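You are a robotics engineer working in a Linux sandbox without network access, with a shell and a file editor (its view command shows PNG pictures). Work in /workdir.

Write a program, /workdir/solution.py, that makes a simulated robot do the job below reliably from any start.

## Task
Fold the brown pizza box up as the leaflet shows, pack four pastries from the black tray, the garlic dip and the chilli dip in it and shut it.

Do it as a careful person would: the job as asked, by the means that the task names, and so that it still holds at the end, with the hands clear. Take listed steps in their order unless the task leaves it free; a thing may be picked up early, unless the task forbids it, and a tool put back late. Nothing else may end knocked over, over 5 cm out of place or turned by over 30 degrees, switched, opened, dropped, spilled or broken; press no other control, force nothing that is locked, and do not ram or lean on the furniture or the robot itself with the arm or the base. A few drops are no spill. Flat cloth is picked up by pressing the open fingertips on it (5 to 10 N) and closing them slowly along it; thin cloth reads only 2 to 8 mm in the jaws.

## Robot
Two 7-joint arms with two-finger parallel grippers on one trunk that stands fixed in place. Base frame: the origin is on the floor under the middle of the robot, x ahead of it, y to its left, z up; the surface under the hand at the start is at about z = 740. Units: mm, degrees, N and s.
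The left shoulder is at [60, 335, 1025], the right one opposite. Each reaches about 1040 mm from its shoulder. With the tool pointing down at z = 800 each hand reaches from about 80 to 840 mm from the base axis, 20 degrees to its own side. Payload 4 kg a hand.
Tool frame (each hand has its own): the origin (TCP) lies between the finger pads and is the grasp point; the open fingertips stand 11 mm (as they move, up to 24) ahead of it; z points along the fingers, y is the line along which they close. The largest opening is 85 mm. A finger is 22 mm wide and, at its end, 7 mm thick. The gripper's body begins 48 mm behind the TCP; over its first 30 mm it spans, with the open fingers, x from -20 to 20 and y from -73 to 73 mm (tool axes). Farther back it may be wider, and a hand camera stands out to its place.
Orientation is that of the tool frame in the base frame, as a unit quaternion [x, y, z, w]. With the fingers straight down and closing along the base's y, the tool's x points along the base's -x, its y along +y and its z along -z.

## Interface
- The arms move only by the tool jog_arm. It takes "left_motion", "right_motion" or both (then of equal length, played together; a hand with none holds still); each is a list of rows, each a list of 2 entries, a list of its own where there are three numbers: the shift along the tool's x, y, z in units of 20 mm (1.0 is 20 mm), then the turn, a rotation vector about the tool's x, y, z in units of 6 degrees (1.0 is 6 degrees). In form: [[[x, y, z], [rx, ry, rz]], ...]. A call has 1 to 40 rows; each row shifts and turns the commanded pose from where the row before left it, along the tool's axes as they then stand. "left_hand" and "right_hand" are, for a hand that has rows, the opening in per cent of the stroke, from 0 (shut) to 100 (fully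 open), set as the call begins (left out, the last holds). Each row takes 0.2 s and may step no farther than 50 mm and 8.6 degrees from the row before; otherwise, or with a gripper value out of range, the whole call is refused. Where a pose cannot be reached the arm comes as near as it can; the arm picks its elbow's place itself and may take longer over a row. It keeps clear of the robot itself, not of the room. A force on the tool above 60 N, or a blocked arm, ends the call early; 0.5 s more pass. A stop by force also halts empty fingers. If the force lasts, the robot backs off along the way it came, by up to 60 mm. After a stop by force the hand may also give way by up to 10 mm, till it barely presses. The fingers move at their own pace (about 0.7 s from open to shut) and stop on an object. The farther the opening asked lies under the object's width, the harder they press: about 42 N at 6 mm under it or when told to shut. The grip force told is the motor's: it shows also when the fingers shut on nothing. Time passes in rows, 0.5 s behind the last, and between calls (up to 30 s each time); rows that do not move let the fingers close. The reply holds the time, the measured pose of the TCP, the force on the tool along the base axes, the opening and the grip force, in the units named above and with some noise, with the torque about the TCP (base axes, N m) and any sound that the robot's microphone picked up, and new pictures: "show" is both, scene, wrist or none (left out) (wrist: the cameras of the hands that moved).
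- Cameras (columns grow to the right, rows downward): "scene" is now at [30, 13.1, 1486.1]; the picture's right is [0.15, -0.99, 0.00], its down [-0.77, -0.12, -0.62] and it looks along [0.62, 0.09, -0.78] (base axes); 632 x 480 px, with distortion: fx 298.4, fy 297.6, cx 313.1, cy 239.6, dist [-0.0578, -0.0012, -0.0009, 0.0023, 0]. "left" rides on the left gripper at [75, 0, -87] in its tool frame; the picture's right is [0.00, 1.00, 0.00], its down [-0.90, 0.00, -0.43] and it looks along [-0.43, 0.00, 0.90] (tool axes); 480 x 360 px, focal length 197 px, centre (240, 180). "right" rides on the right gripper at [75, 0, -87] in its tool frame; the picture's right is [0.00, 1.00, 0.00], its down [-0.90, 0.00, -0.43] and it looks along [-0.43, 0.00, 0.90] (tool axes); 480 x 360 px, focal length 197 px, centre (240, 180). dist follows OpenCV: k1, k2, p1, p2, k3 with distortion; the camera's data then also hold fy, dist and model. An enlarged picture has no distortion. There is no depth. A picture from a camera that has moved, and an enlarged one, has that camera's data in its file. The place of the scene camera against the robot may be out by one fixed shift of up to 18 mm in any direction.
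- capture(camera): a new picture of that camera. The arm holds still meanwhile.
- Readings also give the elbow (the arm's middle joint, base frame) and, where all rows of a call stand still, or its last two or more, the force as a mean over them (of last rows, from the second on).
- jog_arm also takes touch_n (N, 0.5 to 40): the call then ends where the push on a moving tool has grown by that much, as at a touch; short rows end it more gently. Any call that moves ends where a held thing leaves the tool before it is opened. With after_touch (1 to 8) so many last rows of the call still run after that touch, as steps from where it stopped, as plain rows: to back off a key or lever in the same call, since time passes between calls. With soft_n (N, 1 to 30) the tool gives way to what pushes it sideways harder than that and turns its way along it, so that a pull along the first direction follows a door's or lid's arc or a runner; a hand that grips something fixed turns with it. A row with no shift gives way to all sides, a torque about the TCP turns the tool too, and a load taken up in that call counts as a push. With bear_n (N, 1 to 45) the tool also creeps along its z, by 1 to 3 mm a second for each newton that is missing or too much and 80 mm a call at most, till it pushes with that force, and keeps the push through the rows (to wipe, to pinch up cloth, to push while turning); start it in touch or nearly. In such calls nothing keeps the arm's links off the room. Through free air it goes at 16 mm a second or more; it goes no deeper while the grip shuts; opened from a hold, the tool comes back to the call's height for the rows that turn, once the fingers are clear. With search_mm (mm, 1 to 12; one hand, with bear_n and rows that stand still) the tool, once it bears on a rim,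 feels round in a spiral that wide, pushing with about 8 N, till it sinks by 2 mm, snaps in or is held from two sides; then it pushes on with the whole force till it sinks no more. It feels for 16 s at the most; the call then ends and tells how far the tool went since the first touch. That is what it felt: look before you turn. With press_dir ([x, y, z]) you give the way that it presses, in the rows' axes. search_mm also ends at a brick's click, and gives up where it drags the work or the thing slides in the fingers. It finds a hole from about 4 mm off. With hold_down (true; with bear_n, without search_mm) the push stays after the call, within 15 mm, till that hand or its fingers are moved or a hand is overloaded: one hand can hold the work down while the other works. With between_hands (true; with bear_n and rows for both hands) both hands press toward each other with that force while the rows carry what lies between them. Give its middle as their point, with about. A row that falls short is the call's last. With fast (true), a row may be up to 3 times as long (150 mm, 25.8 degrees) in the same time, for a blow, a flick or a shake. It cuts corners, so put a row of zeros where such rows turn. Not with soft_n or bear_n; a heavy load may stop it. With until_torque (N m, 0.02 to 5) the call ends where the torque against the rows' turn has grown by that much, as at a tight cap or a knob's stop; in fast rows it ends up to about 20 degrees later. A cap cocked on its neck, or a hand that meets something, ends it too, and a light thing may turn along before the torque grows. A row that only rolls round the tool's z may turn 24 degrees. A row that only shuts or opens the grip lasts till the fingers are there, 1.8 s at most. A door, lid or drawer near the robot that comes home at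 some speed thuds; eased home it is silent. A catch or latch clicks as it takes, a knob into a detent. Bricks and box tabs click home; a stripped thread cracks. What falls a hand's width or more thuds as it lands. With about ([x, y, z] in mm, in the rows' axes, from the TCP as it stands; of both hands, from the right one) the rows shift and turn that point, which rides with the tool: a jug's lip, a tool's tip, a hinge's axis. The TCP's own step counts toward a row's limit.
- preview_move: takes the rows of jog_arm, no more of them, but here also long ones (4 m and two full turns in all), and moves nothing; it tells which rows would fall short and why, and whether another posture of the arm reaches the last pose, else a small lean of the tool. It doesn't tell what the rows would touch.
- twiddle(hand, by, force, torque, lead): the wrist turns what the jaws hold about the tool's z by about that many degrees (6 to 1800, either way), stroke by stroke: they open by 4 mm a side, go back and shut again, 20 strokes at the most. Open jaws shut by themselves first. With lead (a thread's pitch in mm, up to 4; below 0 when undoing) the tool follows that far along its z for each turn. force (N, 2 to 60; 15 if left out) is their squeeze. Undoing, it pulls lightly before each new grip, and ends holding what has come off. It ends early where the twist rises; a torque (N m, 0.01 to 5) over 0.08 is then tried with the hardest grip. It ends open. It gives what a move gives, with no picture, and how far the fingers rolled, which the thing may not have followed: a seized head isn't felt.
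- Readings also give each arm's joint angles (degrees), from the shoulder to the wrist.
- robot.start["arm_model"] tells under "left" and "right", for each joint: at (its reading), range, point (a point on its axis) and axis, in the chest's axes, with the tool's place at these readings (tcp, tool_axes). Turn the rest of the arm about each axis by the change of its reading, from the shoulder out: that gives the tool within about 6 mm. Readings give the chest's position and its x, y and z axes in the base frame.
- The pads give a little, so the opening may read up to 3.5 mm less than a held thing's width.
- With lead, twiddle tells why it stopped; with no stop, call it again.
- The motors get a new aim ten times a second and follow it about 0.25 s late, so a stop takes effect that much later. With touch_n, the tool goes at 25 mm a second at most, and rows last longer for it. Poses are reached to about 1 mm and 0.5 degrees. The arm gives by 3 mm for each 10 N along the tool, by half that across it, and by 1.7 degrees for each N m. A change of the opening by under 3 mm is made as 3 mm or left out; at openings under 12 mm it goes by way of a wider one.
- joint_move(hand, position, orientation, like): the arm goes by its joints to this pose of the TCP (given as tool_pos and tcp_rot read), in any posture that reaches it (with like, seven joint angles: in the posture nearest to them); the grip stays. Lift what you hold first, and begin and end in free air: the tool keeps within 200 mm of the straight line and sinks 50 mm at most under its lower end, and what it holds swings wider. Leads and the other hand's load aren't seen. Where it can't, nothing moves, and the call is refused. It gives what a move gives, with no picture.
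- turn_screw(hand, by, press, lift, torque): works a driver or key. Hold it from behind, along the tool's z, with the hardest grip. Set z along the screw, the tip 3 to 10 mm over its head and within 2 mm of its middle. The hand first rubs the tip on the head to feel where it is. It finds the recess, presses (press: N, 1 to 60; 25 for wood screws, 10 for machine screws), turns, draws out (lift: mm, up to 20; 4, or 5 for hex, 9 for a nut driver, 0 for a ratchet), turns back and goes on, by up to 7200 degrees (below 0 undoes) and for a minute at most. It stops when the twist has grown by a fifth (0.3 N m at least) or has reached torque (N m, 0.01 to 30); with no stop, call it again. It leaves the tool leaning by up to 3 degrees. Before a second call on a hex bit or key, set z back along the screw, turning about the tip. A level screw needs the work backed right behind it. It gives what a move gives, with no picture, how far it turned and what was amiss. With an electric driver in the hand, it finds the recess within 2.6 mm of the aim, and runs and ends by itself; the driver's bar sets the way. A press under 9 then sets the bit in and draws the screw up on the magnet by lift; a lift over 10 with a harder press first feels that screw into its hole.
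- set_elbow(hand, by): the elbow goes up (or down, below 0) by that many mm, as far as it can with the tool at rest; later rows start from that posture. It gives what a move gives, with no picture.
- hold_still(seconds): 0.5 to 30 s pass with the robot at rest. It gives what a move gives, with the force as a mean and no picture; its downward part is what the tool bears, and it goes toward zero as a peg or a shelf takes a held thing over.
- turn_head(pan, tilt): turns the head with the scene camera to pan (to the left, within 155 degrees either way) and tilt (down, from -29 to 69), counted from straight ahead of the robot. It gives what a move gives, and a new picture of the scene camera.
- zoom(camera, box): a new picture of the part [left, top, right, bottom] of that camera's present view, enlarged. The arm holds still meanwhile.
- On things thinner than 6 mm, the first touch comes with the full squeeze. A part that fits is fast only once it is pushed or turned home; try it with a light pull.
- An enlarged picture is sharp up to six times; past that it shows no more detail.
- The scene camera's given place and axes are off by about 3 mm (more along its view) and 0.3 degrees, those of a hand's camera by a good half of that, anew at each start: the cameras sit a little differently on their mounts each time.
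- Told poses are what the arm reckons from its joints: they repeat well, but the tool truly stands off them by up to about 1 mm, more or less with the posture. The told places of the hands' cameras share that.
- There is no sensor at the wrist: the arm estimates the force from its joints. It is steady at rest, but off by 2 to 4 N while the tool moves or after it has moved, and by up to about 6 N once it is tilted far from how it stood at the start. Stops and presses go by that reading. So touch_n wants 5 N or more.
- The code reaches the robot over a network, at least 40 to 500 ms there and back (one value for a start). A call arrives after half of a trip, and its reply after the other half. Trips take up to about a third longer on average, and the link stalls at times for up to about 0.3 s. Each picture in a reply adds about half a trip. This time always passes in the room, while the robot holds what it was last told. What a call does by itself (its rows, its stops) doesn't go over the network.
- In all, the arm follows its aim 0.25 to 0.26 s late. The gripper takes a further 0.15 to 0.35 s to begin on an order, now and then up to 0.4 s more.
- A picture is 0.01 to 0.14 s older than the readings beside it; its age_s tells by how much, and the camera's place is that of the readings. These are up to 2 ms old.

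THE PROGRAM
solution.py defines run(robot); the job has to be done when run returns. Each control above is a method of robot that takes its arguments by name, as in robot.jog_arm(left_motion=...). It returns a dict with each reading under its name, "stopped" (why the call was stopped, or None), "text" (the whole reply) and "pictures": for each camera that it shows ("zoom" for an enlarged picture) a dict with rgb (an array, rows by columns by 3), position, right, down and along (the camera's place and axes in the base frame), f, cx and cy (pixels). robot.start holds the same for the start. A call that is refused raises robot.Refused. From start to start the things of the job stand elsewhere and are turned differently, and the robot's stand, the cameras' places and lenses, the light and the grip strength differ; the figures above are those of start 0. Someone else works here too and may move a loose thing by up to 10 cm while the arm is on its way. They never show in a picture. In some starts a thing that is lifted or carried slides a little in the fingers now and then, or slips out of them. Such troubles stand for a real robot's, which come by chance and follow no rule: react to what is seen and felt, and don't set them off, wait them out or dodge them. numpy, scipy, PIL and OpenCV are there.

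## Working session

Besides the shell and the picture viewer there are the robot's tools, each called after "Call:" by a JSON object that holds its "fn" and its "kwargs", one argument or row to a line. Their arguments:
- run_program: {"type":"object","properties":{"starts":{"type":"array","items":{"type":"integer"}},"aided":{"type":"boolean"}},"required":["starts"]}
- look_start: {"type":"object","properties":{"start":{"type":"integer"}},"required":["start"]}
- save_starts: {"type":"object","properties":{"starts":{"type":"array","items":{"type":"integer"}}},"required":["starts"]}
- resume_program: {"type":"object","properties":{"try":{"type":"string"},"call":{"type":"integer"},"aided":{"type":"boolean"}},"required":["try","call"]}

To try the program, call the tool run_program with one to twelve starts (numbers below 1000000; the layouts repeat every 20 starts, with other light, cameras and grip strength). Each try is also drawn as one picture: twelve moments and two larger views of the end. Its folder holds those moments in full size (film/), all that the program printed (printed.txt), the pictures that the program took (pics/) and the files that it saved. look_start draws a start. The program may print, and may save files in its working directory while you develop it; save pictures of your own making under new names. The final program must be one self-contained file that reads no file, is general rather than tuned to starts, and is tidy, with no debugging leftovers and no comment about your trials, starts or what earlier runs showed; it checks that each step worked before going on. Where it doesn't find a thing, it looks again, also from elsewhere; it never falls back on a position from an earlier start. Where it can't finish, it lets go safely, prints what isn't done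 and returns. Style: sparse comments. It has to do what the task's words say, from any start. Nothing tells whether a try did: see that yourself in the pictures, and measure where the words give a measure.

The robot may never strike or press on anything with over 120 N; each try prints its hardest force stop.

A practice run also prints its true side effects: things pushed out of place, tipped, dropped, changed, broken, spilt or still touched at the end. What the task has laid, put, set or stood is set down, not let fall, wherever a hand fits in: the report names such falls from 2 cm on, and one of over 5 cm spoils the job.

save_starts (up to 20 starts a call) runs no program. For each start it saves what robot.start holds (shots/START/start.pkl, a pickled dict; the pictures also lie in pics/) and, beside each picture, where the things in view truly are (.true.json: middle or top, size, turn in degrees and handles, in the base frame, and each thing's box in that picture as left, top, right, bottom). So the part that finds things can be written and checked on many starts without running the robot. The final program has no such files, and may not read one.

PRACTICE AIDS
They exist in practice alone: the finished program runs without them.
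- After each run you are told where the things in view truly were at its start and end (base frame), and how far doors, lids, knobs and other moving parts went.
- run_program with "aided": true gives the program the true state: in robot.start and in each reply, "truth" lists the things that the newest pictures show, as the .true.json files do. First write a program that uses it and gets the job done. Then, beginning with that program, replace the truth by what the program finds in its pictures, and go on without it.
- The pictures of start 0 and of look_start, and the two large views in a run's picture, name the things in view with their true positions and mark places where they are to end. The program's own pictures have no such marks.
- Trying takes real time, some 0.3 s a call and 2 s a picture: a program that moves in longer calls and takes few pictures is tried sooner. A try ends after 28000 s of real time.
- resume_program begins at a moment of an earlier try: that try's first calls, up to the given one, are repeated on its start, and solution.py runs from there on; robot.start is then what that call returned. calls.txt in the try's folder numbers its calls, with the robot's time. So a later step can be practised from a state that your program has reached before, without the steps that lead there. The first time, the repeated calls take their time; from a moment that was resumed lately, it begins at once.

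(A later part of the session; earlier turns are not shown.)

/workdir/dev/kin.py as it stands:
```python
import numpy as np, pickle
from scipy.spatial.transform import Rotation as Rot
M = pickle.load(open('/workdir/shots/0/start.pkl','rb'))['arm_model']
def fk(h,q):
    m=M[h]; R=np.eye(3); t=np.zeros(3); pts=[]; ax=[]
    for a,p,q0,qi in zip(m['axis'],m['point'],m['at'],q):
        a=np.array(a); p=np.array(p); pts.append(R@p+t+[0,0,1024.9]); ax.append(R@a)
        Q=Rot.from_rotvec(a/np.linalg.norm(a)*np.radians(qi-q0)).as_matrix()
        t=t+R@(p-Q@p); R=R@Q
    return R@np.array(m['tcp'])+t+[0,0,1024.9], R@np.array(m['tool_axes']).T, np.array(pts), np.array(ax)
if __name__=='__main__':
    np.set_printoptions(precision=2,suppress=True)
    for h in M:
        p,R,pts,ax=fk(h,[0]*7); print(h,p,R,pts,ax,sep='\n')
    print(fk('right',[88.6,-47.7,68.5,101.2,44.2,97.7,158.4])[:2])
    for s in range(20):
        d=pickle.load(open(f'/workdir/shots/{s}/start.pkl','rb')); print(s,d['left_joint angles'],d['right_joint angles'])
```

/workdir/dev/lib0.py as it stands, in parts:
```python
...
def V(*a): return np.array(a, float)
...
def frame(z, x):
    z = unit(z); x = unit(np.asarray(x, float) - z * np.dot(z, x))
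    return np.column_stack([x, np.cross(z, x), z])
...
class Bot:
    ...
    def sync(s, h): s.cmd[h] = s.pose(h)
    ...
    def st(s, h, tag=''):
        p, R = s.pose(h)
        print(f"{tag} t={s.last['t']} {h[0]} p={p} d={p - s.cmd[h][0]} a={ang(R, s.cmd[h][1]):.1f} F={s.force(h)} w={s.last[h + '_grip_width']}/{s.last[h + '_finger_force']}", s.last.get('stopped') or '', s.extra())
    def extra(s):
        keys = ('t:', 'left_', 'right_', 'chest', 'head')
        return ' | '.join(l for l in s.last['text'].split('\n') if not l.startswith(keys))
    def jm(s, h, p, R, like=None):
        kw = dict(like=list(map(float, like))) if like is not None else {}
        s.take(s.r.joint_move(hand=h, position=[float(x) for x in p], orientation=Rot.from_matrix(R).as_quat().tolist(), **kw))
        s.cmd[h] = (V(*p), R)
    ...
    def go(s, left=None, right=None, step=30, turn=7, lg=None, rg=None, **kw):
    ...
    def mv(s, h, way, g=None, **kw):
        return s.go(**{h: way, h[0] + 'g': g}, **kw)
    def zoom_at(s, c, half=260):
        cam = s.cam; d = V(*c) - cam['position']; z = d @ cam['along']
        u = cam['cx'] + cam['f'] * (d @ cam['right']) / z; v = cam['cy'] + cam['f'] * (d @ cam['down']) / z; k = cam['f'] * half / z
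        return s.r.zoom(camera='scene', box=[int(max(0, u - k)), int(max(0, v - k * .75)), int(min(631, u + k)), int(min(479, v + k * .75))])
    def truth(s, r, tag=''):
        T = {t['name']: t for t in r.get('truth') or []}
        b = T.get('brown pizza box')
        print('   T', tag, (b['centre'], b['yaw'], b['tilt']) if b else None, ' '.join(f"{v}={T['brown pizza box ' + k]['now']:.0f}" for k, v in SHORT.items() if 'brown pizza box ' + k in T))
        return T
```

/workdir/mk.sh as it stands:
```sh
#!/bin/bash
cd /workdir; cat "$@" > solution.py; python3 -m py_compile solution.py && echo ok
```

Call:
{"fn": "run_program", "kwargs": {
  "starts": [1],
  "aided": true
}}

```text
start 1: the program ran to its end; ended at 57 s after 32 calls; force stops 0; side effects: pz box is still touched; picture: runs/003_start1/film.png
truly, at the start (base frame, mm): brown pizza box middle [455.0, -43.0, 741.0], turned -179.0 degrees; pastry middle [435.0, 349.0, 755.0], turned -111.0 degrees; brown pizza box inside top [455.0, -45.0, 743.0], turned -179.0 degrees; pastry middle [631.0, 293.0, 755.0], turned -102.0 degrees; pastry middle [566.0, 312.0, 755.0], turned -105.0 degrees; pastry middle [500.0, 330.0, 755.0], turned -108.0 degrees; garlic dip middle [498.0, -479.0, 756.0], turned 131.0 degrees; chilli dip middle [566.0, -419.0, 756.0], turned 131.0 degrees; black tray middle [533.0, 321.0, 745.0], turned -106.0 degrees; brown pizza box inner wall middle [454.0, 121.0, 741.0], turned to -0.0 degrees (shut 90.0, open 0.0); brown pizza box wall top middle [454.0, 93.0, 741.0], turned to -0.0 degrees (shut 90.0, open 0.0); brown pizza box front wall middle [454.0, 64.0, 741.0], turned to -0.0 degrees (shut 90.0, open 0.0); brown pizza box back wall middle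 [457.0, -151.0, 741.0], turned to -0.0 degrees (shut 90.0, open 0.0); brown pizza box left front ear middle [581.0, 65.0, 741.0], turned to -0.0 degrees (shut 90.0, open 0.0); brown pizza box right back ear middle [330.0, -152.0, 741.0], turned to 0.0 degrees (shut 90.0, open 0.0); brown pizza box lid middle [458.0, -253.0, 741.0], turned to 0.0 degrees (shut 90.0, open 0.0)
truly, at the end (base frame, mm): brown pizza box middle [457.0, -44.0, 741.0], turned -179.0 degrees; pastry middle [435.0, 349.0, 755.0], turned -111.0 degrees; pastry middle [631.0, 293.0, 755.0], turned -102.0 degrees; pastry middle [566.0, 312.0, 755.0], turned -105.0 degrees; pastry middle [500.0, 330.0, 755.0], turned -108.0 degrees; garlic dip middle [498.0, -479.0, 756.0], turned 131.0 degrees; chilli dip middle [566.0, -420.0, 756.0], turned 131.0 degrees; brown pizza box right side middle [330.0, -45.0, 742.0], turned to 1.3 degrees (shut 90.0, open 0.0); brown pizza box left side middle [584.0, -43.0, 742.0], turned to 0.0 degrees (shut 90.0, open 0.0); brown pizza box left front ear middle [583.0, 65.0, 742.0], turned to 0.0 degrees (shut 90.0, open 0.0); brown pizza box front wall middle [456.0, 63.0, 742.0], turned to 0.0 degrees (shut 90.0, open 0.0); brown pizza box right back ear middle [331.0, -152.0, 742.0], turned to 0.0 degrees (shut 90.0, open 0.0); brown pizza box wall top middle [456.0, 92.0, 742.0], turned to -0.0 degrees (shut 90.0, open 0.0); brown pizza box right front ear middle [329.0, 62.0, 742.0], turned to 0.0 degrees (shut 90.0, open 0.0); brown pizza box inner wall middle [455.0, 120.0, 742.0], turned to -0.0 degrees (shut 90.0, open 0.0); brown pizza box left back ear middle [585.0, -150.0, 742.0], turned to 0.0 degrees (shut 90.0, open 0.0)
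truly, parts that move: brown pizza box inner wall turns from 90 (shut) to 0 (open) degrees: -0 at the start, -0 to -0 on the way, -0 at the end; brown pizza box wall top turns from 90 (shut) to 0 (open) degrees: -0 at the start, -0 to -0 on the way, -0 at the end; brown pizza box front wall turns from 90 (shut) to 0 (open) degrees: -0 at the start, -0 to -0 on the way, 0 at the end; brown pizza box back wall turns from 90 (shut) to 0 (open) degrees: -0 at the start, -0 to -0 on the way, -0 at the end; brown pizza box left front ear turns from 90 (shut) to 0 (open) degrees: -0 at the start, -0 to -0 on the way, 0 at the end; brown pizza box right back ear turns from 90 (shut) to 0 (open) degrees: 0 at the start, 0 to 0 on the way, 0 at the end; brown pizza box lid turns from 90 (shut) to 0 (open) degrees: 0 at the start, 0 to 0 on the way, 0 at the end; brown pizza box right side turns from 90 (shut) to 0 (open) degrees: 0 at the start, 0 to 3.2 on the way, 1.3 at the end
: [360.0, -110.0]
   T  ([456.0, -44.0, 741.0], -179.0, 0) Rs=-0 Ls=0 Rfe=0 Lfe=0 Rbe=0 fw=0 wt=-0 iw=-0
dx1 t=34.8 r p=[290.4 -59.8 764.1] d=[0. 0. 0.] a=0.1 F=[ 1.8 -1.3 -1.1] w=0.0/33.6  right joints allow a turn about the tool's z of: [360.0, -110.0]
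dx2 t=36.3 r p=[291.2 -59.9 764.1] d=[-0.2 -0.1  0. ] a=0.2 F=[ 2.  -1.2 -0.9] w=0.0/33.8  right joints allow a turn about the tool's z of: [360.0, -110.0]
dx3 t=37.7 r p=[292.6 -59.6 763.8] d=[ 0.2  0.2 -0.3] a=0.1 F=[ 1.6 -0.2  0.4] w=0.0/33.6  right joints allow a turn about the tool's z of: [360.0, -110.0]
dx4 t=39.3 r p=[292.9 -60.  763.8] d=[-0.5 -0.2 -0.3] a=0.1 F=[-0.6  0.1 -1.2] w=0.0/33.9  right joints allow a turn about the tool's z of: [360.0, -110.0]
dx5 t=40.7 r p=[293.7 -60.3 764.2] d=[-0.7 -0.5  0.1] a=0.2 F=[-2.   0.2 -1.3] w=0.0/33.8  right joints allow a turn about the tool's z of: [360.0, -110.0]
   T  ([457.0, -44.0, 741.0], -179.0, 0) Rs=-0 Ls=0 Rfe=0 Lfe=0 Rbe=0 fw=0 wt=-0 iw=-0
a5 t=42.9 r p=[294.  -60.5 768.3] d=[-0.6 -0.7 -0.2] a=0.1 F=[-2.7 -0.7 -1.1] w=0.0/33.9  right joints allow a turn about the tool's z of: [360.0, -110.0]
   T  ([457.0, -44.0, 741.0], -179.0, 0) Rs=2 Ls=0 Rfe=0 Lfe=0 Rbe=0 fw=0 wt=-0 iw=-0
a10 t=45.2 r p=[295.2 -60.  773. ] d=[ 0.  -0.2  0. ] a=0.1 F=[ 0.4 -1.  -1.5] w=0.0/32.9  right joints allow a turn about the tool's z of: [360.0, -110.0]
   T  ([457.0, -44.0, 741.0], -179.0, 0) Rs=1 Ls=0 Rfe=0 Lfe=0 Rbe=0 fw=0 wt=-0 iw=-0
a20 t=47.6 r p=[297.4 -60.1 781.7] d=[-0.1 -0.3  0.2] a=0.1 F=[-0.2 -0.5 -0.2] w=0.0/33.2  right joints allow a turn about the tool's z of: [360.0, -110.0]
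   T  ([457.0, -44.0, 741.0], -179.0, 0) Rs=1 Ls=0 Rfe=0 Lfe=0 Rbe=0 fw=0 wt=-0 iw=-0
a30 t=50.0 r p=[301.9 -59.8 789.6] d=[0.7 0.  0. ] a=0.1 F=[ 1.  -1.  -1.1] w=0.0/33.8  right joints allow a turn about the tool's z of: [360.0, -110.0]
   T  ([457.0, -44.0, 741.0], -179.0, 0) Rs=1 Ls=0 Rfe=0 Lfe=0 Rbe=0 fw=0 wt=-0 iw=-0
a45 t=52.8 r p=[309.5 -60.2 800.1] d=[ 0.2 -0.4 -0.1] a=0.1 F=[ 0.2 -1.2 -0.3] w=0.0/33.4  right joints allow a turn about the tool's z of: [360.0, -110.0]
   T  ([457.0, -44.0, 741.0], -179.0, 0) Rs=1 Ls=0 Rfe=0 Lfe=0 Rbe=0 fw=0 wt=-0 iw=-0
a60 t=55.7 r p=[320.1 -59.9 808.1] d=[ 0.2 -0.1 -0.2] a=0.2 F=[-0.3 -0.4 -1. ] w=0.0/33.4  right joints allow a turn about the tool's z of: [360.0, -110.0]
   T  ([457.0, -44.0, 741.0], -179.0, 0) Rs=1 Ls=0 Rfe=0 Lfe=0 Rbe=0 fw=0 wt=-0 iw=-0
   T  ([457.0, -44.0, 741.0], -179.0, 0) Rs=1 Ls=0 Rfe=0 Lfe=0 Rbe=0 fw=0 wt=-0 iw=-0
```

```bash
cd /workdir; sed 's/right joints allow.*//; s/left joints allow.*//' runs/003_start1/printed.txt | head -16; ls runs/003_start1/pics | grep png | tr '\n' ' '; cat > mont.py <<'E'
import sys,glob
from PIL import Image, ImageDraw
# mont.py run cols scale names...
run=sorted(glob.glob(f'/workdir/runs/{sys.argv[1]}*'))[-1]; cols=int(sys.argv[2]); w=int(sys.argv[3])
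fs=[]
for n in sys.argv[4:]:
    if n.startswith('last'):
        fs+=[f for f in sorted(glob.glob(f'{run}/pics/*.png'))][-int(n[4:]):]
    else: fs+=sorted(glob.glob(f'{run}/{n}*.png' if '/' in n else f'{run}/pics/{n}*.png'))
h=w*3//4; rows=(len(fs)+cols-1)//cols
W=Image.new('RGB',(w*cols,h*rows))
for j,f in enumerate(fs):
    im=Image.open(f).convert('RGB').resize((w,h),Image.LANCZOS); ImageDraw.Draw(im).text((3,3),f.split('/')[-1],fill=(0,255,255))
    W.paste(im,(w*(j%cols),h*(j//cols)))
W.save('/tmp/a.png'); print(len(fs))
E
python3 mont.py 003 2 480 003 004 005 011
```

```text
 t=2.8 r p=[284.1 -59.8 899.7] d=[-0.9  0.2 -0.3] a=0.3 F=[ 1.1  0.1 -0.2] w=85.3/0.1  
 t=12.6 l p=[519.7   0.3 899.6] d=[-0.3  0.3 -0.4] a=0.1 F=[1.3 1.5 0.3] w=85.3/0.2  
[54.6, 44.9, 37.2, 73.8, -27.1, 69.9, -16.2] [35.8, 18.4, -17.6, 116.0, 7.2, 46.6, 122.4]
 t=14.5 l p=[519.7   0.2 779.8] d=[-0.3  0.2 -0.2] a=0.3 F=[ 0.7 -0.2  0.6] w=0.0/35.5  
 t=14.5 r p=[289.8 -60.1 779.5] d=[-0.2 -0.1 -0.5] a=0.2 F=[-0.6 -1.4  0. ] w=0.0/33.6  
touch t=17.9 l p=[520.3   0.  766.7] d=[0.3 0.  6.7] a=0.3 F=[-0.9 -0.2  2.6] w=0.0/34.3 stopped in row 13 (left hand): the force on the tool changed by as much as was asked; the commanded pose now lies on the row's line, as far along as the tool got 
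bear t=20.4 l p=[520.5  -0.1 766.3] d=[ 0.2 -0.1 -0.4] a=0.2 F=[-6.   3.7 19.5] w=0.0/34.1  
touch t=24.0 r p=[289.4 -59.8 764.1] d=[-0.6  0.2  9.1] a=0.2 F=[ 2.2 -0.6 -0.5] w=0.0/32.6 stopped in row 13 (right hand): the force on the tool changed by as much as was asked; the commanded pose now lies on the row's line, as far along as the tool got 
still t=25.5 r p=[289.4 -59.8 764.2] d=[0.  0.  0.1] a=0.2 F=[ 2.3 -0.6 -0.6] w=0.0/33.2  
 t=25.5 l p=[520.7  -0.2 766.3] d=[ 0.4 -0.2 -0.4] a=0.2 F=[-5.9  3.5 19.5] w=0.0/33.6  
-1 t=26.9 r p=[289.4 -59.9 764.1] d=[ 0.  -0.1  1. ] a=0.2 F=[2.5 0.8 1.8] w=0.0/33.2  
-1 t=28.4 r p=[289.4 -60.  764.1] d=[ 0.  -0.2  1. ] a=0.2 F=[2.3 0.8 1.7] w=0.0/33.1  
0 t=29.9 r p=[289.6 -60.4 764. ] d=[ 0.2 -0.6 -0.1] a=0.2 F=[ 1.2 -0.9 -1.3] w=0.0/33.1  
+1 t=31.4 r p=[289.3 -60.1 765.2] d=[-0.1 -0.3  0.1] a=0.1 F=[ 1.4 -1.5 -2.5] w=0.0/33.5  
0 t=32.8 r p=[289.1 -60.4 764.1] d=[-0.3 -0.6  0. ] a=0.2 F=[ 1.3 -1.6 -1.3] w=0.0/33.5  
   T  ([456.0, -44.0, 741.0], -179.0, 0) Rs=-0 Ls=0 Rfe=0 Lfe=0 Rbe=0 fw=0 wt=-0 iw=-0
000_left.png 000_right.png 000_scene.png 017_left.png 024_right.png 027_left.png 029_left.png 031_left.png 034_left.png 036_left.png 039_left.png 040_zoom.png Traceback (most recent call last):
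    fh = fp.fileno()
         ^^^^^^^^^
AttributeError: '_idat' object has no attribute 'fileno'

During handling of the above exception, another exception occurred:

Traceback (most recent call last):
  File "/workdir/mont.py", line 15, in <module>
    W.save('/tmp/a.png'); print(len(fs))
    ~~~~~~^^^^^^^^^^^^^^
ValueError: cannot write empty image
```

View /tmp/a.png

```bash
cd /workdir; python3 mont.py 003 3 480 024 027 040
```

```text
3
```

View /tmp/a.png

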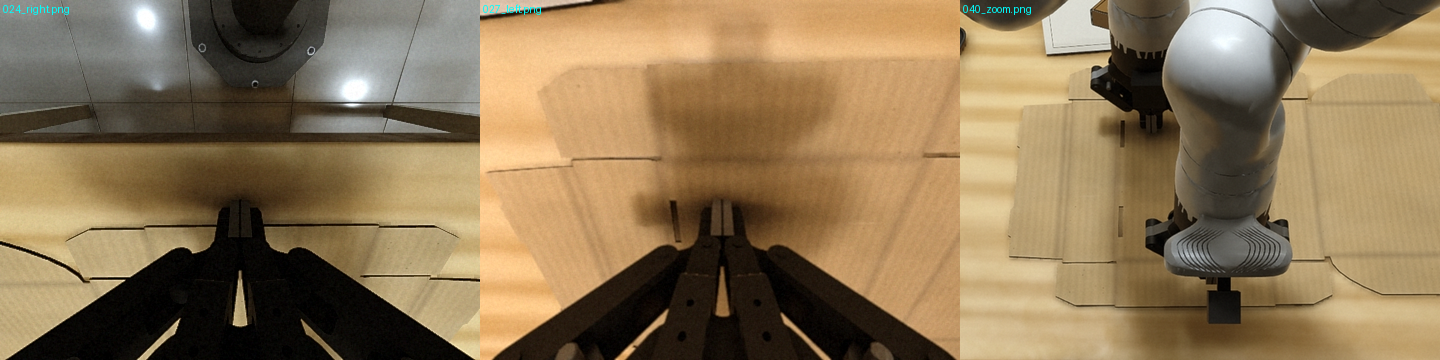

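```bash
cd /workdir; sed -i "s/keys = ('t:', 'left_', 'right_', 'chest', 'head')/keys = ('t:', 'left_', 'right_', 'chest', 'head', 'left joints allow', 'right joints allow', 'stopped')/; s/s.last.get('stopped') or ''/(s.last.get('stopped') or '')[:75]/" dev/lib0.py
cat > dev/e1.py <<'E'
def run(robot):
    b = Bot(robot); b.cam = robot.start['pictures']['scene']
    C = V(455, -43, 740)
    RL = frame(-Z, V(1, 0, 0)); RR = frame(-Z, V(-1, 0, 0))
    b.jm('right', (285, -60, 900), RR)
    b.jm('left', (530, -43, 900), RL)
    b.go(left=[V(530, -43, 772)], right=[V(286, -45, 772)], lg=0, rg=0)
    b.go(left=[V(530, -43, 757)], right=[V(286, -45, 764)], step=2); b.st('left'); b.st('right')
    b.mv('right', [V(300, -45, 764)], step=1, touch_n=9); b.st('right', 'touch')
    b.sync('right'); p = b.cmd['right'][0]
    p = p + V(1.5, 0, 0)
    b.mv('right', [p] * 3); b.st('right', 'still'); b.st('left')
    def at(a, r=51): return p + V(51 - r * np.cos(np.radians(a)), 0, r * np.sin(np.radians(a)))
    for a in (3, 6, 10, 15, 20, 30, 45):
        b.mv('right', [at(a)] * 3, step=2); b.st('right', f'a{a}')
        b.truth(robot.capture(camera='right'))
    z = at(45)[2]
    for x in (325, 335, 343, 350, 360, 370, 380):
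        b.mv('right', [V(x, -45, z - 5)] * 3, step=4); b.st('right', f'x{x}')
        b.truth(robot.capture(camera='right'))
        if x in (325, 343, 360, 380):
            b.mv('right', [V(300, -45, z - 5)] * 3, step=10); b.st('right', 'back')
            b.truth(robot.capture(camera='right'))
    robot.hold_still(seconds=20)
    b.truth(robot.capture(camera='right'))
    b.truth(b.zoom_at(C))
E
./mk.sh dev/lib0.py dev/e1.py
```

```text
ok
```

Call:
{"fn": "run_program", "kwargs": {
  "starts": [1],
  "aided": true
}}

```text
start 1: the program ran to its end; ended at 95 s after 45 calls; force stops 0; side effects: pz box is still touched; picture: runs/004_start1/film.png
truly, at the start (base frame, mm): brown pizza box middle [455.0, -43.0, 741.0], turned -179.0 degrees; pastry middle [435.0, 349.0, 755.0], turned -111.0 degrees; brown pizza box inside top [455.0, -45.0, 743.0], turned -179.0 degrees; pastry middle [631.0, 293.0, 755.0], turned -102.0 degrees; pastry middle [566.0, 312.0, 755.0], turned -105.0 degrees; pastry middle [500.0, 330.0, 755.0], turned -108.0 degrees; garlic dip middle [498.0, -479.0, 756.0], turned 131.0 degrees; chilli dip middle [566.0, -419.0, 756.0], turned 131.0 degrees; black tray middle [533.0, 321.0, 745.0], turned -106.0 degrees; brown pizza box inner wall middle [454.0, 121.0, 741.0], turned to -0.0 degrees (shut 90.0, open 0.0); brown pizza box wall top middle [454.0, 93.0, 741.0], turned to -0.0 degrees (shut 90.0, open 0.0); brown pizza box front wall middle [454.0, 64.0, 741.0], turned to -0.0 degrees (shut 90.0, open 0.0); brown pizza box back wall middle [457.0, -151.0, 741.0], turned to -0.0 degrees (shut 90.0, open 0.0); brown pizza box left front ear middle [581.0, 65.0, 741.0], turned to -0.0 degrees (shut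 90.0, open 0.0); brown pizza box right back ear middle [330.0, -152.0, 741.0], turned to 0.0 degrees (shut 90.0, open 0.0); brown pizza box lid middle [458.0, -253.0, 741.0], turned to 0.0 degrees (shut 90.0, open 0.0)
truly, at the end (base frame, mm): brown pizza box middle [460.0, -45.0, 741.0], turned -180.0 degrees; pastry middle [435.0, 349.0, 755.0], turned -111.0 degrees; brown pizza box inside top [460.0, -46.0, 743.0], turned -180.0 degrees; pastry middle [631.0, 293.0, 755.0], turned -102.0 degrees; pastry middle [566.0, 312.0, 755.0], turned -105.0 degrees; pastry middle [500.0, 330.0, 755.0], turned -108.0 degrees; garlic dip middle [499.0, -479.0, 756.0], turned 130.0 degrees; chilli dip middle [568.0, -421.0, 756.0], turned 130.0 degrees; brown pizza box left side middle [587.0, -44.0, 742.0], turned to 0.0 degrees (shut 90.0, open 0.0); brown pizza box right side middle [333.0, -45.0, 742.0], turned to 0.2 degrees (shut 90.0, open 0.0); brown pizza box left back ear middle [587.0, -151.0, 742.0], turned to 0.0 degrees (shut 90.0, open 0.0); brown pizza box left front ear middle [586.0, 64.0, 742.0], turned to 0.0 degrees (shut 90.0, open 0.0); brown pizza box front wall middle [459.0, 63.0, 742.0], turned to 0.0 degrees (shut 90.0, open 0.0); brown pizza box back wall middle [460.0, -152.0, 741.0], turned to 0.0 degrees (shut 90.0, open 0.0); brown pizza box right front ear middle [332.0, 62.0, 742.0], turned to 0.0 degrees (shut 90.0, open 0.0); brown pizza box right back ear middle [333.0, -152.0, 742.0], turned to 0.0 degrees (shut 90.0, open 0.0)
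truly, parts that move: brown pizza box inner wall turns from 90 (shut) to 0 (open) degrees: -0 at the start, -0 to -0 on the way, -0 at the end; brown pizza box wall top turns from 90 (shut) to 0 (open) degrees: -0 at the start, -0 to -0 on the way, -0 at the end; brown pizza box front wall turns from 90 (shut) to 0 (open) degrees: -0 at the start, -0 to -0 on the way, 0 at the end; brown pizza box back wall turns from 90 (shut) to 0 (open) degrees: -0 at the start, -0 to -0 on the way, 0 at the end; brown pizza box left front ear turns from 90 (shut) to 0 (open) degrees: -0 at the start, -0 to -0 on the way, 0 at the end; brown pizza box right back ear turns from 90 (shut) to 0 (open) degrees: 0 at the start, 0 to 0 on the way, 0 at the end; brown pizza box lid turns from 90 (shut) to 0 (open) degrees: 0 at the start, 0 to 0 on the way, 0 at the end; brown pizza box right side turns from 90 (shut) to 0 (open) degrees: 0 at the start, 0 to 7.7 on the way, 0.2 at the end
304.1 -44.3 795.1] d=[4.1 0.7 0.1] a=0.6 F=[ 0.7 -1.7 -1.1] w=0.0/33.3  
   T  ([460.0, -45.0, 741.0], -180.0, 0) Rs=0 Ls=0 Rfe=0 Lfe=0 Rbe=0 Lbe=0 fw=0 bw=0
x335 t=48.4 r p=[338.6 -44.4 795.1] d=[3.6 0.6 0.1] a=0.6 F=[ 0.7 -1.2  0.4] w=0.0/32.9  
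   T  ([460.0, -45.0, 741.0], -180.0, 0) Rs=0 Ls=0 Rfe=0 Lfe=0 Rbe=0 Lbe=0 fw=0 bw=0
x343 t=50.1 r p=[338.6 -44.4 795.1] d=[-4.4  0.6  0.1] a=0.6 F=[ 0.6 -1.1  0.4] w=0.0/33.6  right hand out of reach, approached as far as the arm can: row 1 (row 1: the arm would meet the other arm; short by 4.0 mm and 0.0 degrees)
   T  ([460.0, -45.0, 741.0], -180.0, 0) Rs=0 Ls=0 Rfe=0 Lfe=0 Rbe=0 Lbe=0 fw=0 bw=0
back t=52.9 r p=[296.1 -44.4 795.1] d=[-3.9  0.6  0.1] a=0.6 F=[ 1.1 -1.2 -0.2] w=0.0/33.1  
   T  ([460.0, -45.0, 741.0], -180.0, 0) Rs=0 Ls=0 Rfe=0 Lfe=0 Rbe=0 Lbe=0 fw=0 bw=0
x350 t=57.7 r p=[343.7 -44.2 794.7] d=[-6.3  0.8 -0.3] a=0.6 F=[ 0.4  0.  -0.4] w=0.0/33.4  
   T  ([460.0, -45.0, 741.0], -180.0, 0) Rs=0 Ls=0 Rfe=0 Lfe=0 Rbe=0 Lbe=0 fw=0 bw=0
x360 t=59.3 r p=[343.8 -44.2 794.8] d=[-16.2   0.8  -0.2] a=0.6 F=[ 0.5  0.  -0.3] w=0.0/33.4  right hand out of reach, approached as far as the arm can: row 1 (row 1: the arm would meet the other arm; short by 3.0 mm and 0.0 degrees)
   T  ([460.0, -45.0, 741.0], -180.0, 0) Rs=0 Ls=0 Rfe=0 Lfe=0 Rbe=0 Lbe=0 fw=0 bw=0
back t=62.4 r p=[283.6 -44.5 794. ] d=[-16.4   0.5  -1. ] a=0.6 F=[ 0.2 -0.6  0.7] w=0.0/33.6  
   T  ([460.0, -45.0, 741.0], -180.0, 0) Rs=0 Ls=0 Rfe=0 Lfe=0 Rbe=0 Lbe=0 fw=0 bw=0
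x370 t=67.2 r p=[344.5 -44.5 794. ] d=[-25.5   0.5  -1. ] a=0.6 F=[ 0.4 -0.2 -0.3] w=0.0/33.3  right hand out of reach, approached as far as the arm can: row 17 (row 17: the arm would meet the other arm; short by 4.0 mm and 0.0 degrees)
   T  ([460.0, -45.0, 741.0], -180.0, 0) Rs=0 Ls=0 Rfe=0 Lfe=0 Rbe=0 Lbe=0 fw=0 bw=0
x380 t=68.8 r p=[344.5 -44.5 794.1] d=[-35.5   0.5  -0.9] a=0.6 F=[ 0.4 -0.3 -0.4] w=0.0/33.5  right hand out of reach, approached as far as the arm can: row 1 (row 1: the arm would meet the other arm; short by 3.0 mm and 0.0 degrees)
   T  ([460.0, -45.0, 741.0], -180.0, 0) Rs=0 Ls=0 Rfe=0 Lfe=0 Rbe=0 Lbe=0 fw=0 bw=0
back t=72.3 r p=[265.  -44.6 793. ] d=[-35.    0.4  -2. ] a=0.6 F=[ 1.1 -1.  -0.8] w=0.0/33.3  
   T  ([460.0, -45.0, 741.0], -180.0, 0) Rs=0 Ls=0 Rfe=0 Lfe=0 Rbe=0 Lbe=0 fw=0 bw=0
   T  ([460.0, -45.0, 741.0], -180.0, 0) Rs=0 Ls=0 Rfe=0 Lfe=0 Rbe=0 Lbe=0 fw=0 bw=0
   T  ([460.0, -45.0, 741.0], -180.0, 0) Rs=0 Ls=0 Rfe=0 Lfe=0 Rbe=0 Lbe=0 fw=0 bw=0
```

```bash
cd /workdir; ls . dev runs; head -24 runs/004_start1/printed.txt; cat runs/004_start1/calls.txt | head -12
```

```text
.:
__pycache__
dev
mk.sh
mont.py
pics
runs
shots
show_true.py
solution.py
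start0

dev:
e1.py
kin.py
lib0.py

runs:
002_start1
003_start1
004_start1
 t=17.4 l p=[530.  -42.9 766.4] d=[0.  0.1 9.4] a=0.2 F=[-5.5  4.2 17.3] w=0.0/33.9  
 t=17.4 r p=[286.2 -44.6 764.4] d=[0.2 0.4 0.4] a=0.1 F=[ 1.7 -1.7  0.5] w=0.0/33.2  
touch t=21.1 r p=[295.5 -45.6 763.9] d=[-4.5 -0.6 -0.1] a=0.6 F=[-5.5 -2.3  1.6] w=0.0/33.5  
still t=22.6 r p=[297.  -45.1 763.8] d=[ 0.   0.5 -0.1] a=0.2 F=[-7.4 -0.6  1.3] w=0.0/34.3  
 t=22.6 l p=[533.7 -43.9 766.4] d=[ 3.7 -0.9  9.4] a=0.6 F=[ 1.7  0.2 15.4] w=0.0/34.4  
a3 t=24.3 r p=[297.3 -45.6 765. ] d=[ 0.2  0.  -1.6] a=0.2 F=[-7.1 -0.6 -1.6] w=0.0/34.3  
   T  ([460.0, -44.0, 741.0], -180.0, 0) Rs=1 Ls=0 Rfe=0 Lfe=0 Rbe=0 Lbe=0 fw=0 bw=0
a6 t=26.5 r p=[297.4 -45.5 767.5] d=[ 0.1  0.1 -1.7] a=0.2 F=[-6.7 -0.5 -2.1] w=0.0/34.0  
   T  ([460.0, -44.0, 741.0], -180.0, 0) Rs=4 Ls=0 Rfe=0 Lfe=0 Rbe=0 Lbe=0 fw=0 bw=0
a10 t=28.7 r p=[297.9 -45.5 770.8] d=[ 0.1  0.1 -2. ] a=0.1 F=[-6.3 -0.4 -2.5] w=0.0/33.9  
   T  ([460.0, -44.0, 741.0], -180.0, 0) Rs=8 Ls=0 Rfe=0 Lfe=0 Rbe=0 Lbe=0 fw=0 bw=0
a15 t=31.2 r p=[303.  -45.  777.1] d=[4.3 0.6 0. ] a=0.6 F=[ 0.7 -0.7 -0.9] w=0.0/33.0  
   T  ([460.0, -45.0, 741.0], -180.0, 0) Rs=0 Ls=0 Rfe=0 Lfe=0 Rbe=0 Lbe=0 fw=0 bw=0
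a20 t=33.6 r p=[304.7 -44.7 781.7] d=[4.6 0.9 0.4] a=0.6 F=[ 0.3 -0.8 -0.3] w=0.0/33.6  
   T  ([460.0, -45.0, 741.0], -180.0, 0) Rs=0 Ls=0 Rfe=0 Lfe=0 Rbe=0 Lbe=0 fw=0 bw=0
a30 t=36.4 r p=[307.6 -44.8 789.9] d=[3.8 0.8 0.5] a=0.6 F=[-0.1 -0.1 -0.1] w=0.0/33.6  
   T  ([460.0, -45.0, 741.0], -180.0, 0) Rs=0 Ls=0 Rfe=0 Lfe=0 Rbe=0 Lbe=0 fw=0 bw=0
a45 t=39.6 r p=[315.1 -44.7 800.1] d=[3.2 0.9 0.1] a=0.6 F=[ 1.4 -0.5 -0.7] w=0.0/32.9  
   T  ([460.0, -45.0, 741.0], -180.0, 0) Rs=0 Ls=0 Rfe=0 Lfe=0 Rbe=0 Lbe=0 fw=0 bw=0
x325 t=42.4 r p=[328.3 -44.2 795. ] d=[3.3 0.8 0. ] a=0.6 F=[ 0.4 -1.3 -0.2] w=0.0/33.2  
   T  ([460.0, -45.0, 741.0], -180.0, 0) Rs=0 Ls=0 Rfe=0 Lfe=0 Rbe=0 Lbe=0 fw=0 bw=0
back t=44.8 r p=[304.1 -44.3 795.1] d=[4.1 0.7 0.1] a=0.6 F=[ 0.7 -1.7 -1.1] w=0.0/33.3  
   T  ([460.0, -45.0, 741.0], -180.0, 0) Rs=0 Ls=0 Rfe=0 Lfe=0 Rbe=0 Lbe=0 fw=0 bw=0
x335 t=48.4 r p=[338.6 -44.4 795.1] d=[3.6 0.6 0.1] a=0.6 F=[ 0.7 -1.2  0.4] w=0.0/32.9  
1 2.8 s joint_move
2 13.0 s joint_move
3 14.9 s jog_arm
4 17.4 s jog_arm
5 21.1 s jog_arm
6 22.6 s jog_arm
7 24.3 s jog_arm
8 24.6 s capture
9 26.5 s jog_arm
10 26.8 s capture
11 28.7 s jog_arm
12 29.1 s capture
```

```bash
cd /workdir
cat > dev/e1.py <<'E'
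def run(robot):
    b = Bot(robot); b.cam = robot.start['pictures']['scene']
    C = V(455, -43, 740)
    RL = frame(V(-0.1, -0.45, -1), V(1, 0, 0)); RR = frame(-Z, V(-1, 0, 0))
    b.jm('right', (285, -75, 900), RR)
    b.jm('left', (500, 20, 900), RL)
    b.go(left=[V(500, 10, 775)], right=[V(286, -75, 772)], lg=0, rg=0)
    b.go(left=[V(500, 10, 754)], right=[V(286, -75, 763)], step=3); b.st('left'); b.st('right')
    p = V(305, -75, 763)
    b.mv('right', [p], step=3); b.st('right'); b.st('left')
    def at(a, r=51): return p + V(51 - r * np.cos(np.radians(a)), 0, r * np.sin(np.radians(a)))
    b.mv('right', [at(a) for a in range(5, 50, 5)], step=10); b.st('right')
    T = b.truth(robot.capture(camera='right'))
    if T['brown pizza box right side']['now'] < 20: return
    z = at(45)[2]
    for x in (335, 345, 360, 370, 378):
        b.mv('right', [V(x, -75, z - 5)] * 3, step=4); b.st('right', f'x{x}')
        b.truth(robot.capture(camera='right'))
        b.mv('right', [V(300, -75, z - 8)] * 3, step=10); b.st('right', 'back')
        b.truth(robot.capture(camera='right'))
    robot.hold_still(seconds=20)
    b.truth(robot.capture(camera='right'))
    b.truth(b.zoom_at(C))
E
./mk.sh dev/lib0.py dev/e1.py
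```

```text
ok
```

Call:
{"fn": "run_program", "kwargs": {
  "starts": [1],
  "aided": true
}}

```text
start 1: the program ran to its end; ended at 21 s after 7 calls; force stops 0; side effects: pz box is still touched; picture: runs/005_start1/film.png
truly, at the start (base frame, mm): brown pizza box middle [455.0, -43.0, 741.0], turned -179.0 degrees; pastry middle [435.0, 349.0, 755.0], turned -111.0 degrees; brown pizza box inside top [455.0, -45.0, 743.0], turned -179.0 degrees; pastry middle [631.0, 293.0, 755.0], turned -102.0 degrees; pastry middle [566.0, 312.0, 755.0], turned -105.0 degrees; pastry middle [500.0, 330.0, 755.0], turned -108.0 degrees; garlic dip middle [498.0, -479.0, 756.0], turned 131.0 degrees; chilli dip middle [566.0, -419.0, 756.0], turned 131.0 degrees; black tray middle [533.0, 321.0, 745.0], turned -106.0 degrees; brown pizza box inner wall middle [454.0, 121.0, 741.0], turned to -0.0 degrees (shut 90.0, open 0.0); brown pizza box wall top middle [454.0, 93.0, 741.0], turned to -0.0 degrees (shut 90.0, open 0.0); brown pizza box front wall middle [454.0, 64.0, 741.0], turned to -0.0 degrees (shut 90.0, open 0.0); brown pizza box back wall middle [457.0, -151.0, 741.0], turned to -0.0 degrees (shut 90.0, open 0.0); brown pizza box left front ear middle [581.0, 65.0, 741.0], turned to -0.0 degrees (shut 90.0, open 0.0); brown pizza box right back ear middle [330.0, -152.0, 741.0], turned to 0.0 degrees (shut 90.0, open 0.0); brown pizza box lid middle [458.0, -253.0, 741.0], turned to 0.0 degrees (shut 90.0, open 0.0)
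truly, at the end (base frame, mm): brown pizza box middle [462.0, -45.0, 741.0], turned -178.0 degrees; pastry middle [435.0, 349.0, 755.0], turned -111.0 degrees; brown pizza box inside top [462.0, -47.0, 743.0], turned -178.0 degrees; pastry middle [631.0, 293.0, 755.0], turned -102.0 degrees; pastry middle [566.0, 312.0, 755.0], turned -105.0 degrees; pastry middle [500.0, 330.0, 755.0], turned -108.0 degrees; garlic dip middle [501.0, -480.0, 756.0], turned 129.0 degrees; chilli dip middle [571.0, -423.0, 756.0], turned 129.0 degrees; brown pizza box right side middle [335.0, -48.0, 742.0], turned to 0.4 degrees (shut 90.0, open 0.0); brown pizza box front wall middle [459.0, 62.0, 742.0], turned to 0.0 degrees (shut 90.0, open 0.0); brown pizza box wall top middle [458.0, 91.0, 742.0], turned to -0.0 degrees (shut 90.0, open 0.0); brown pizza box right back ear middle [338.0, -155.0, 742.0], turned to 0.0 degrees (shut 90.0, open 0.0); brown pizza box left side middle [589.0, -42.0, 742.0], turned to 0.0 degrees (shut 90.0, open 0.0); brown pizza box left front ear middle [586.0, 66.0, 742.0], turned to 0.0 degrees (shut 90.0, open 0.0); brown pizza box inner wall middle [458.0, 119.0, 742.0], turned to -0.0 degrees (shut 90.0, open 0.0); brown pizza box right front ear middle [332.0, 59.0, 742.0], turned to 0.0 degrees (shut 90.0, open 0.0)
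truly, parts that move: brown pizza box inner wall turns from 90 (shut) to 0 (open) degrees: -0 at the start, -0 to -0 on the way, -0 at the end; brown pizza box wall top turns from 90 (shut) to 0 (open) degrees: -0 at the start, -0 to -0 on the way, -0 at the end; brown pizza box front wall turns from 90 (shut) to 0 (open) degrees: -0 at the start, -0 to -0 on the way, 0 at the end; brown pizza box back wall turns from 90 (shut) to 0 (open) degrees: -0 at the start, -0 to -0 on the way, -0 at the end; brown pizza box left front ear turns from 90 (shut) to 0 (open) degrees: -0 at the start, -0 to -0 on the way, 0 at the end; brown pizza box right back ear turns from 90 (shut) to 0 (open) degrees: 0 at the start, 0 to 0 on the way, 0 at the end; brown pizza box lid turns from 90 (shut) to 0 (open) degrees: 0 at the start, 0 to 0 on the way, 0 at the end; brown pizza box right side turns from 90 (shut) to 0 (open) degrees: 0 at the start, 0 to 0.4 on the way, 0.4 at the end
 t=15.7 l p=[499.9   9.8 765.6] d=[-0.1 -0.2 11.6] a=0.7 F=[-5.3  4.5 20. ] w=0.0/35.3  
 t=15.7 r p=[285.9 -74.4 763.9] d=[-0.1  0.6  0.9] a=0.1 F=[ 0.4 -1.6  1.5] w=0.0/33.3  
 t=18.0 r p=[298.1 -76.9 763.9] d=[-6.9 -1.9  0.9] a=1.0 F=[-11.4  -2.5   5.6] w=0.0/34.1  
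 t=18.0 l p=[503.8   9.5 765.3] d=[ 3.8 -0.5 11.3] a=1.2 F=[ 0.8  2.9 17.6] w=0.0/34.6  
 t=20.7 r p=[319.6 -75.3 799.3] d=[-0.3 -0.3  0.2] a=0.2 F=[ 0.8 -1.5 -0.2] w=0.0/33.1  
   T  ([462.0, -45.0, 741.0], -178.0, 0) Rs=0 Ls=0 Rfe=0 Lfe=0 Rbe=0 fw=0 wt=-0 iw=-0
```

```bash
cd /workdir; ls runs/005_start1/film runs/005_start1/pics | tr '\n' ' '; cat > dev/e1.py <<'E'
def run(robot):
    b = Bot(robot); b.cam = robot.start['pictures']['scene']
    C = V(455, -43, 740)
    RL = frame(V(0, -0.45, -1), V(1, 0, 0)); RR = frame(V(0.08, 0, -1), V(-1, 0, 0))
    b.jm('right', (285, -43, 900), RR)
    b.jm('left', (520, -20, 900), RL)
    b.go(left=[V(520, -30, 775)], right=[V(284, -43, 772)], lg=0, rg=0)
    b.go(left=[V(520, -30, 752)], right=[V(284, -43, 764.5)], step=3); b.st('left'); b.st('right')
    robot.zoom(camera='right', box=[180, 160, 300, 250])
    for k in range(3):
        p = V(298 + 2 * k, -43, 764.5)
        b.mv('right', [p], step=3); b.st('right'); b.st('left')
        def at(a, r=51): return p + V(51 - r * np.cos(np.radians(a)), 0, r * np.sin(np.radians(a)))
        b.mv('right', [at(a) for a in range(4, 14, 4)], step=10); b.st('right')
        T = b.truth(robot.capture(camera='right'))
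        b.mv('right', [at(a) for a in range(16, 50, 4)], step=10); b.st('right')
        T = b.truth(robot.capture(camera='right'))
        if T['brown pizza box right side']['now'] > 20: break
        b.mv('right', [V(284, -43, 790), V(284, -43, 764.5)], step=8)
    else: return
    z = at(45)[2]
    for x in (335, 345, 360, 370, 378):
        b.mv('right', [V(x, -43, z - 5)] * 3, step=4); b.st('right', f'x{x}')
        b.truth(robot.capture(camera='right'))
        b.mv('right', [V(300, -43, z - 8)] * 3, step=10); b.st('right', 'back')
        b.truth(robot.capture(camera='right'))
    robot.hold_still(seconds=20)
    b.truth(robot.capture(camera='right'))
    b.truth(b.zoom_at(C))
E
./mk.sh dev/lib0.py dev/e1.py
```

```text
runs/005_start1/film: 00_0s.png 01_0s.png 02_12s.png 03_12s.png 04_12s.png 05_12s.png 06_18s.png 07_18s.png 08_18s.png 09_18s.png 10_21s.png 11_21s.png  runs/005_start1/pics: 000_left.json 000_left.png 000_right.json 000_right.png 000_scene.json 000_scene.png 009_right.json 009_right.png ok
```

Call:
{"fn": "run_program", "kwargs": {
  "starts": [1],
  "aided": true
}}

```text
start 1: the program ran to its end; ended at 47 s after 23 calls; force stops 0; side effects: pz box is still touched; picture: runs/006_start1/film.png
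truly, at the start (base frame, mm): brown pizza box middle [455.0, -43.0, 741.0], turned -179.0 degrees; pastry middle [435.0, 349.0, 755.0], turned -111.0 degrees; brown pizza box inside top [455.0, -45.0, 743.0], turned -179.0 degrees; pastry middle [631.0, 293.0, 755.0], turned -102.0 degrees; pastry middle [566.0, 312.0, 755.0], turned -105.0 degrees; pastry middle [500.0, 330.0, 755.0], turned -108.0 degrees; garlic dip middle [498.0, -479.0, 756.0], turned 131.0 degrees; chilli dip middle [566.0, -419.0, 756.0], turned 131.0 degrees; black tray middle [533.0, 321.0, 745.0], turned -106.0 degrees; brown pizza box inner wall middle [454.0, 121.0, 741.0], turned to -0.0 degrees (shut 90.0, open 0.0); brown pizza box wall top middle [454.0, 93.0, 741.0], turned to -0.0 degrees (shut 90.0, open 0.0); brown pizza box front wall middle [454.0, 64.0, 741.0], turned to -0.0 degrees (shut 90.0, open 0.0); brown pizza box back wall middle [457.0, -151.0, 741.0], turned to -0.0 degrees (shut 90.0, open 0.0); brown pizza box left front ear middle [581.0, 65.0, 741.0], turned to -0.0 degrees (shut 90.0, open 0.0); brown pizza box right back ear middle [330.0, -152.0, 741.0], turned to 0.0 degrees (shut 90.0, open 0.0); brown pizza box lid middle [458.0, -253.0, 741.0], turned to 0.0 degrees (shut 90.0, open 0.0)
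truly, at the end (base frame, mm): brown pizza box middle [462.0, -45.0, 741.0], turned -180.0 degrees; pastry middle [435.0, 349.0, 755.0], turned -111.0 degrees; brown pizza box inside top [462.0, -47.0, 743.0], turned -180.0 degrees; pastry middle [631.0, 293.0, 755.0], turned -102.0 degrees; pastry middle [566.0, 312.0, 755.0], turned -105.0 degrees; pastry middle [500.0, 330.0, 755.0], turned -108.0 degrees; garlic dip middle [500.0, -479.0, 756.0], turned 130.0 degrees; chilli dip middle [569.0, -422.0, 756.0], turned 130.0 degrees; brown pizza box right side middle [335.0, -46.0, 742.0], turned to 0.0 degrees (shut 90.0, open 0.0); brown pizza box left side middle [589.0, -44.0, 742.0], turned to 0.0 degrees (shut 90.0, open 0.0); brown pizza box left front ear middle [588.0, 63.0, 742.0], turned to 0.0 degrees (shut 90.0, open 0.0); brown pizza box front wall middle [461.0, 62.0, 742.0], turned to 0.0 degrees (shut 90.0, open 0.0); brown pizza box right front ear middle [334.0, 61.0, 742.0], turned to 0.0 degrees (shut 90.0, open 0.0); brown pizza box right back ear middle [336.0, -153.0, 742.0], turned to 0.0 degrees (shut 90.0, open 0.0); brown pizza box left back ear middle [590.0, -151.0, 742.0], turned to 0.0 degrees (shut 90.0, open 0.0); brown pizza box back wall middle [463.0, -152.0, 741.0], turned to 0.0 degrees (shut 90.0, open 0.0)
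truly, parts that move: brown pizza box inner wall turns from 90 (shut) to 0 (open) degrees: -0 at the start, -0 to -0 on the way, -0 at the end; brown pizza box wall top turns from 90 (shut) to 0 (open) degrees: -0 at the start, -0 to -0 on the way, -0 at the end; brown pizza box front wall turns from 90 (shut) to 0 (open) degrees: -0 at the start, -0 to -0 on the way, 0 at the end; brown pizza box back wall turns from 90 (shut) to 0 (open) degrees: -0 at the start, -0 to -0 on the way, 0 at the end; brown pizza box left front ear turns from 90 (shut) to 0 (open) degrees: -0 at the start, -0 to -0 on the way, 0 at the end; brown pizza box right back ear turns from 90 (shut) to 0 (open) degrees: 0 at the start, 0 to 0 on the way, 0 at the end; brown pizza box lid turns from 90 (shut) to 0 (open) degrees: 0 at the start, 0 to 0 on the way, 0 at the end; brown pizza box right side turns from 90 (shut) to 0 (open) degrees: 0 at the start, 0 to 9.2 on the way, 0 at the end
 t=16.2 l p=[520.5 -29.8 765.1] d=[ 0.5  0.2 13.1] a=0.4 F=[-6.   5.4 22.4] w=0.0/35.3  
 t=16.2 r p=[283.9 -42.9 764.7] d=[-0.1  0.1  0.2] a=0.3 F=[ 0.2 -1.3  2. ] w=0.0/33.4  
 t=18.6 r p=[293.7 -43.3 764.5] d=[-4.3 -0.3  0. ] a=0.8 F=[-7.9 -2.   1.3] w=0.0/34.0  
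 t=18.6 l p=[523.3 -30.5 765.1] d=[ 3.3 -0.5 13.1] a=0.7 F=[-2.3  3.8 20.6] w=0.0/35.2  
 t=20.0 r p=[299.1 -42.8 774.9] d=[-0.   0.2 -0.2] a=0.4 F=[ 0.6 -0.6 -0.3] w=0.0/33.4  
   T  ([459.0, -44.0, 741.0], -180.0, 0) Rs=0 Ls=0 Rfe=0 Lfe=0 Rbe=0 Lbe=0 fw=0 bw=0
 t=23.2 r p=[315.1 -42.3 803.1] d=[0.2 0.7 0.7] a=0.3 F=[ 1.1 -1.1 -1.4] w=0.0/33.5  
   T  ([459.0, -45.0, 741.0], -180.0, 0) Rs=0 Ls=0 Rfe=0 Lfe=0 Rbe=0 Lbe=0 fw=0 bw=0
 t=28.5 r p=[295.6 -43.6 764.6] d=[-4.4 -0.6  0.1] a=0.9 F=[-9.  -0.2  2.4] w=0.0/33.8  
 t=28.5 l p=[524.6 -30.6 765.1] d=[ 4.6 -0.6 13.1] a=0.8 F=[-0.4  2.7 18.9] w=0.0/35.3  
 t=30.0 r p=[301.2 -42.1 774.8] d=[ 0.1  0.9 -0.3] a=0.3 F=[ 0.2 -0.4 -0.4] w=0.0/33.4  
   T  ([460.0, -45.0, 741.0], -180.0, 0) Rs=0 Ls=0 Rfe=0 Lfe=0 Rbe=0 Lbe=0 fw=0 bw=0
 t=33.2 r p=[316.9 -43.  802.7] d=[0.  0.  0.3] a=0.3 F=[ 1.1 -1.9 -0.7] w=0.0/33.8  
   T  ([460.0, -45.0, 741.0], -180.0, 0) Rs=0 Ls=0 Rfe=0 Lfe=0 Rbe=0 Lbe=0 fw=0 bw=0
 t=38.5 r p=[295.6 -42.4 764.9] d=[-6.4  0.6  0.4] a=0.9 F=[-10.3  -0.6   1.4] w=0.0/33.9  
 t=38.5 l p=[524.7 -30.8 765. ] d=[ 4.7 -0.8 13. ] a=0.8 F=[-0.1  2.6 19.3] w=0.0/35.8  
 t=40.0 r p=[298.1 -43.6 773.5] d=[-5.  -0.6 -1.6] a=1.0 F=[-7.8  0.8 -1.9] w=0.0/34.2  
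   T  ([462.0, -45.0, 741.0], -180.0, 0) Rs=9 Ls=0 Rfe=0 Lfe=0 Rbe=0 Lbe=0 fw=0 bw=0
 t=43.4 r p=[318.8 -42.8 803.2] d=[-0.1  0.2  0.8] a=0.3 F=[ 1.2 -2.  -0.6] w=0.0/33.3  
   T  ([462.0, -45.0, 741.0], -180.0, 0) Rs=0 Ls=0 Rfe=0 Lfe=0 Rbe=0 Lbe=0 fw=0 bw=0
```

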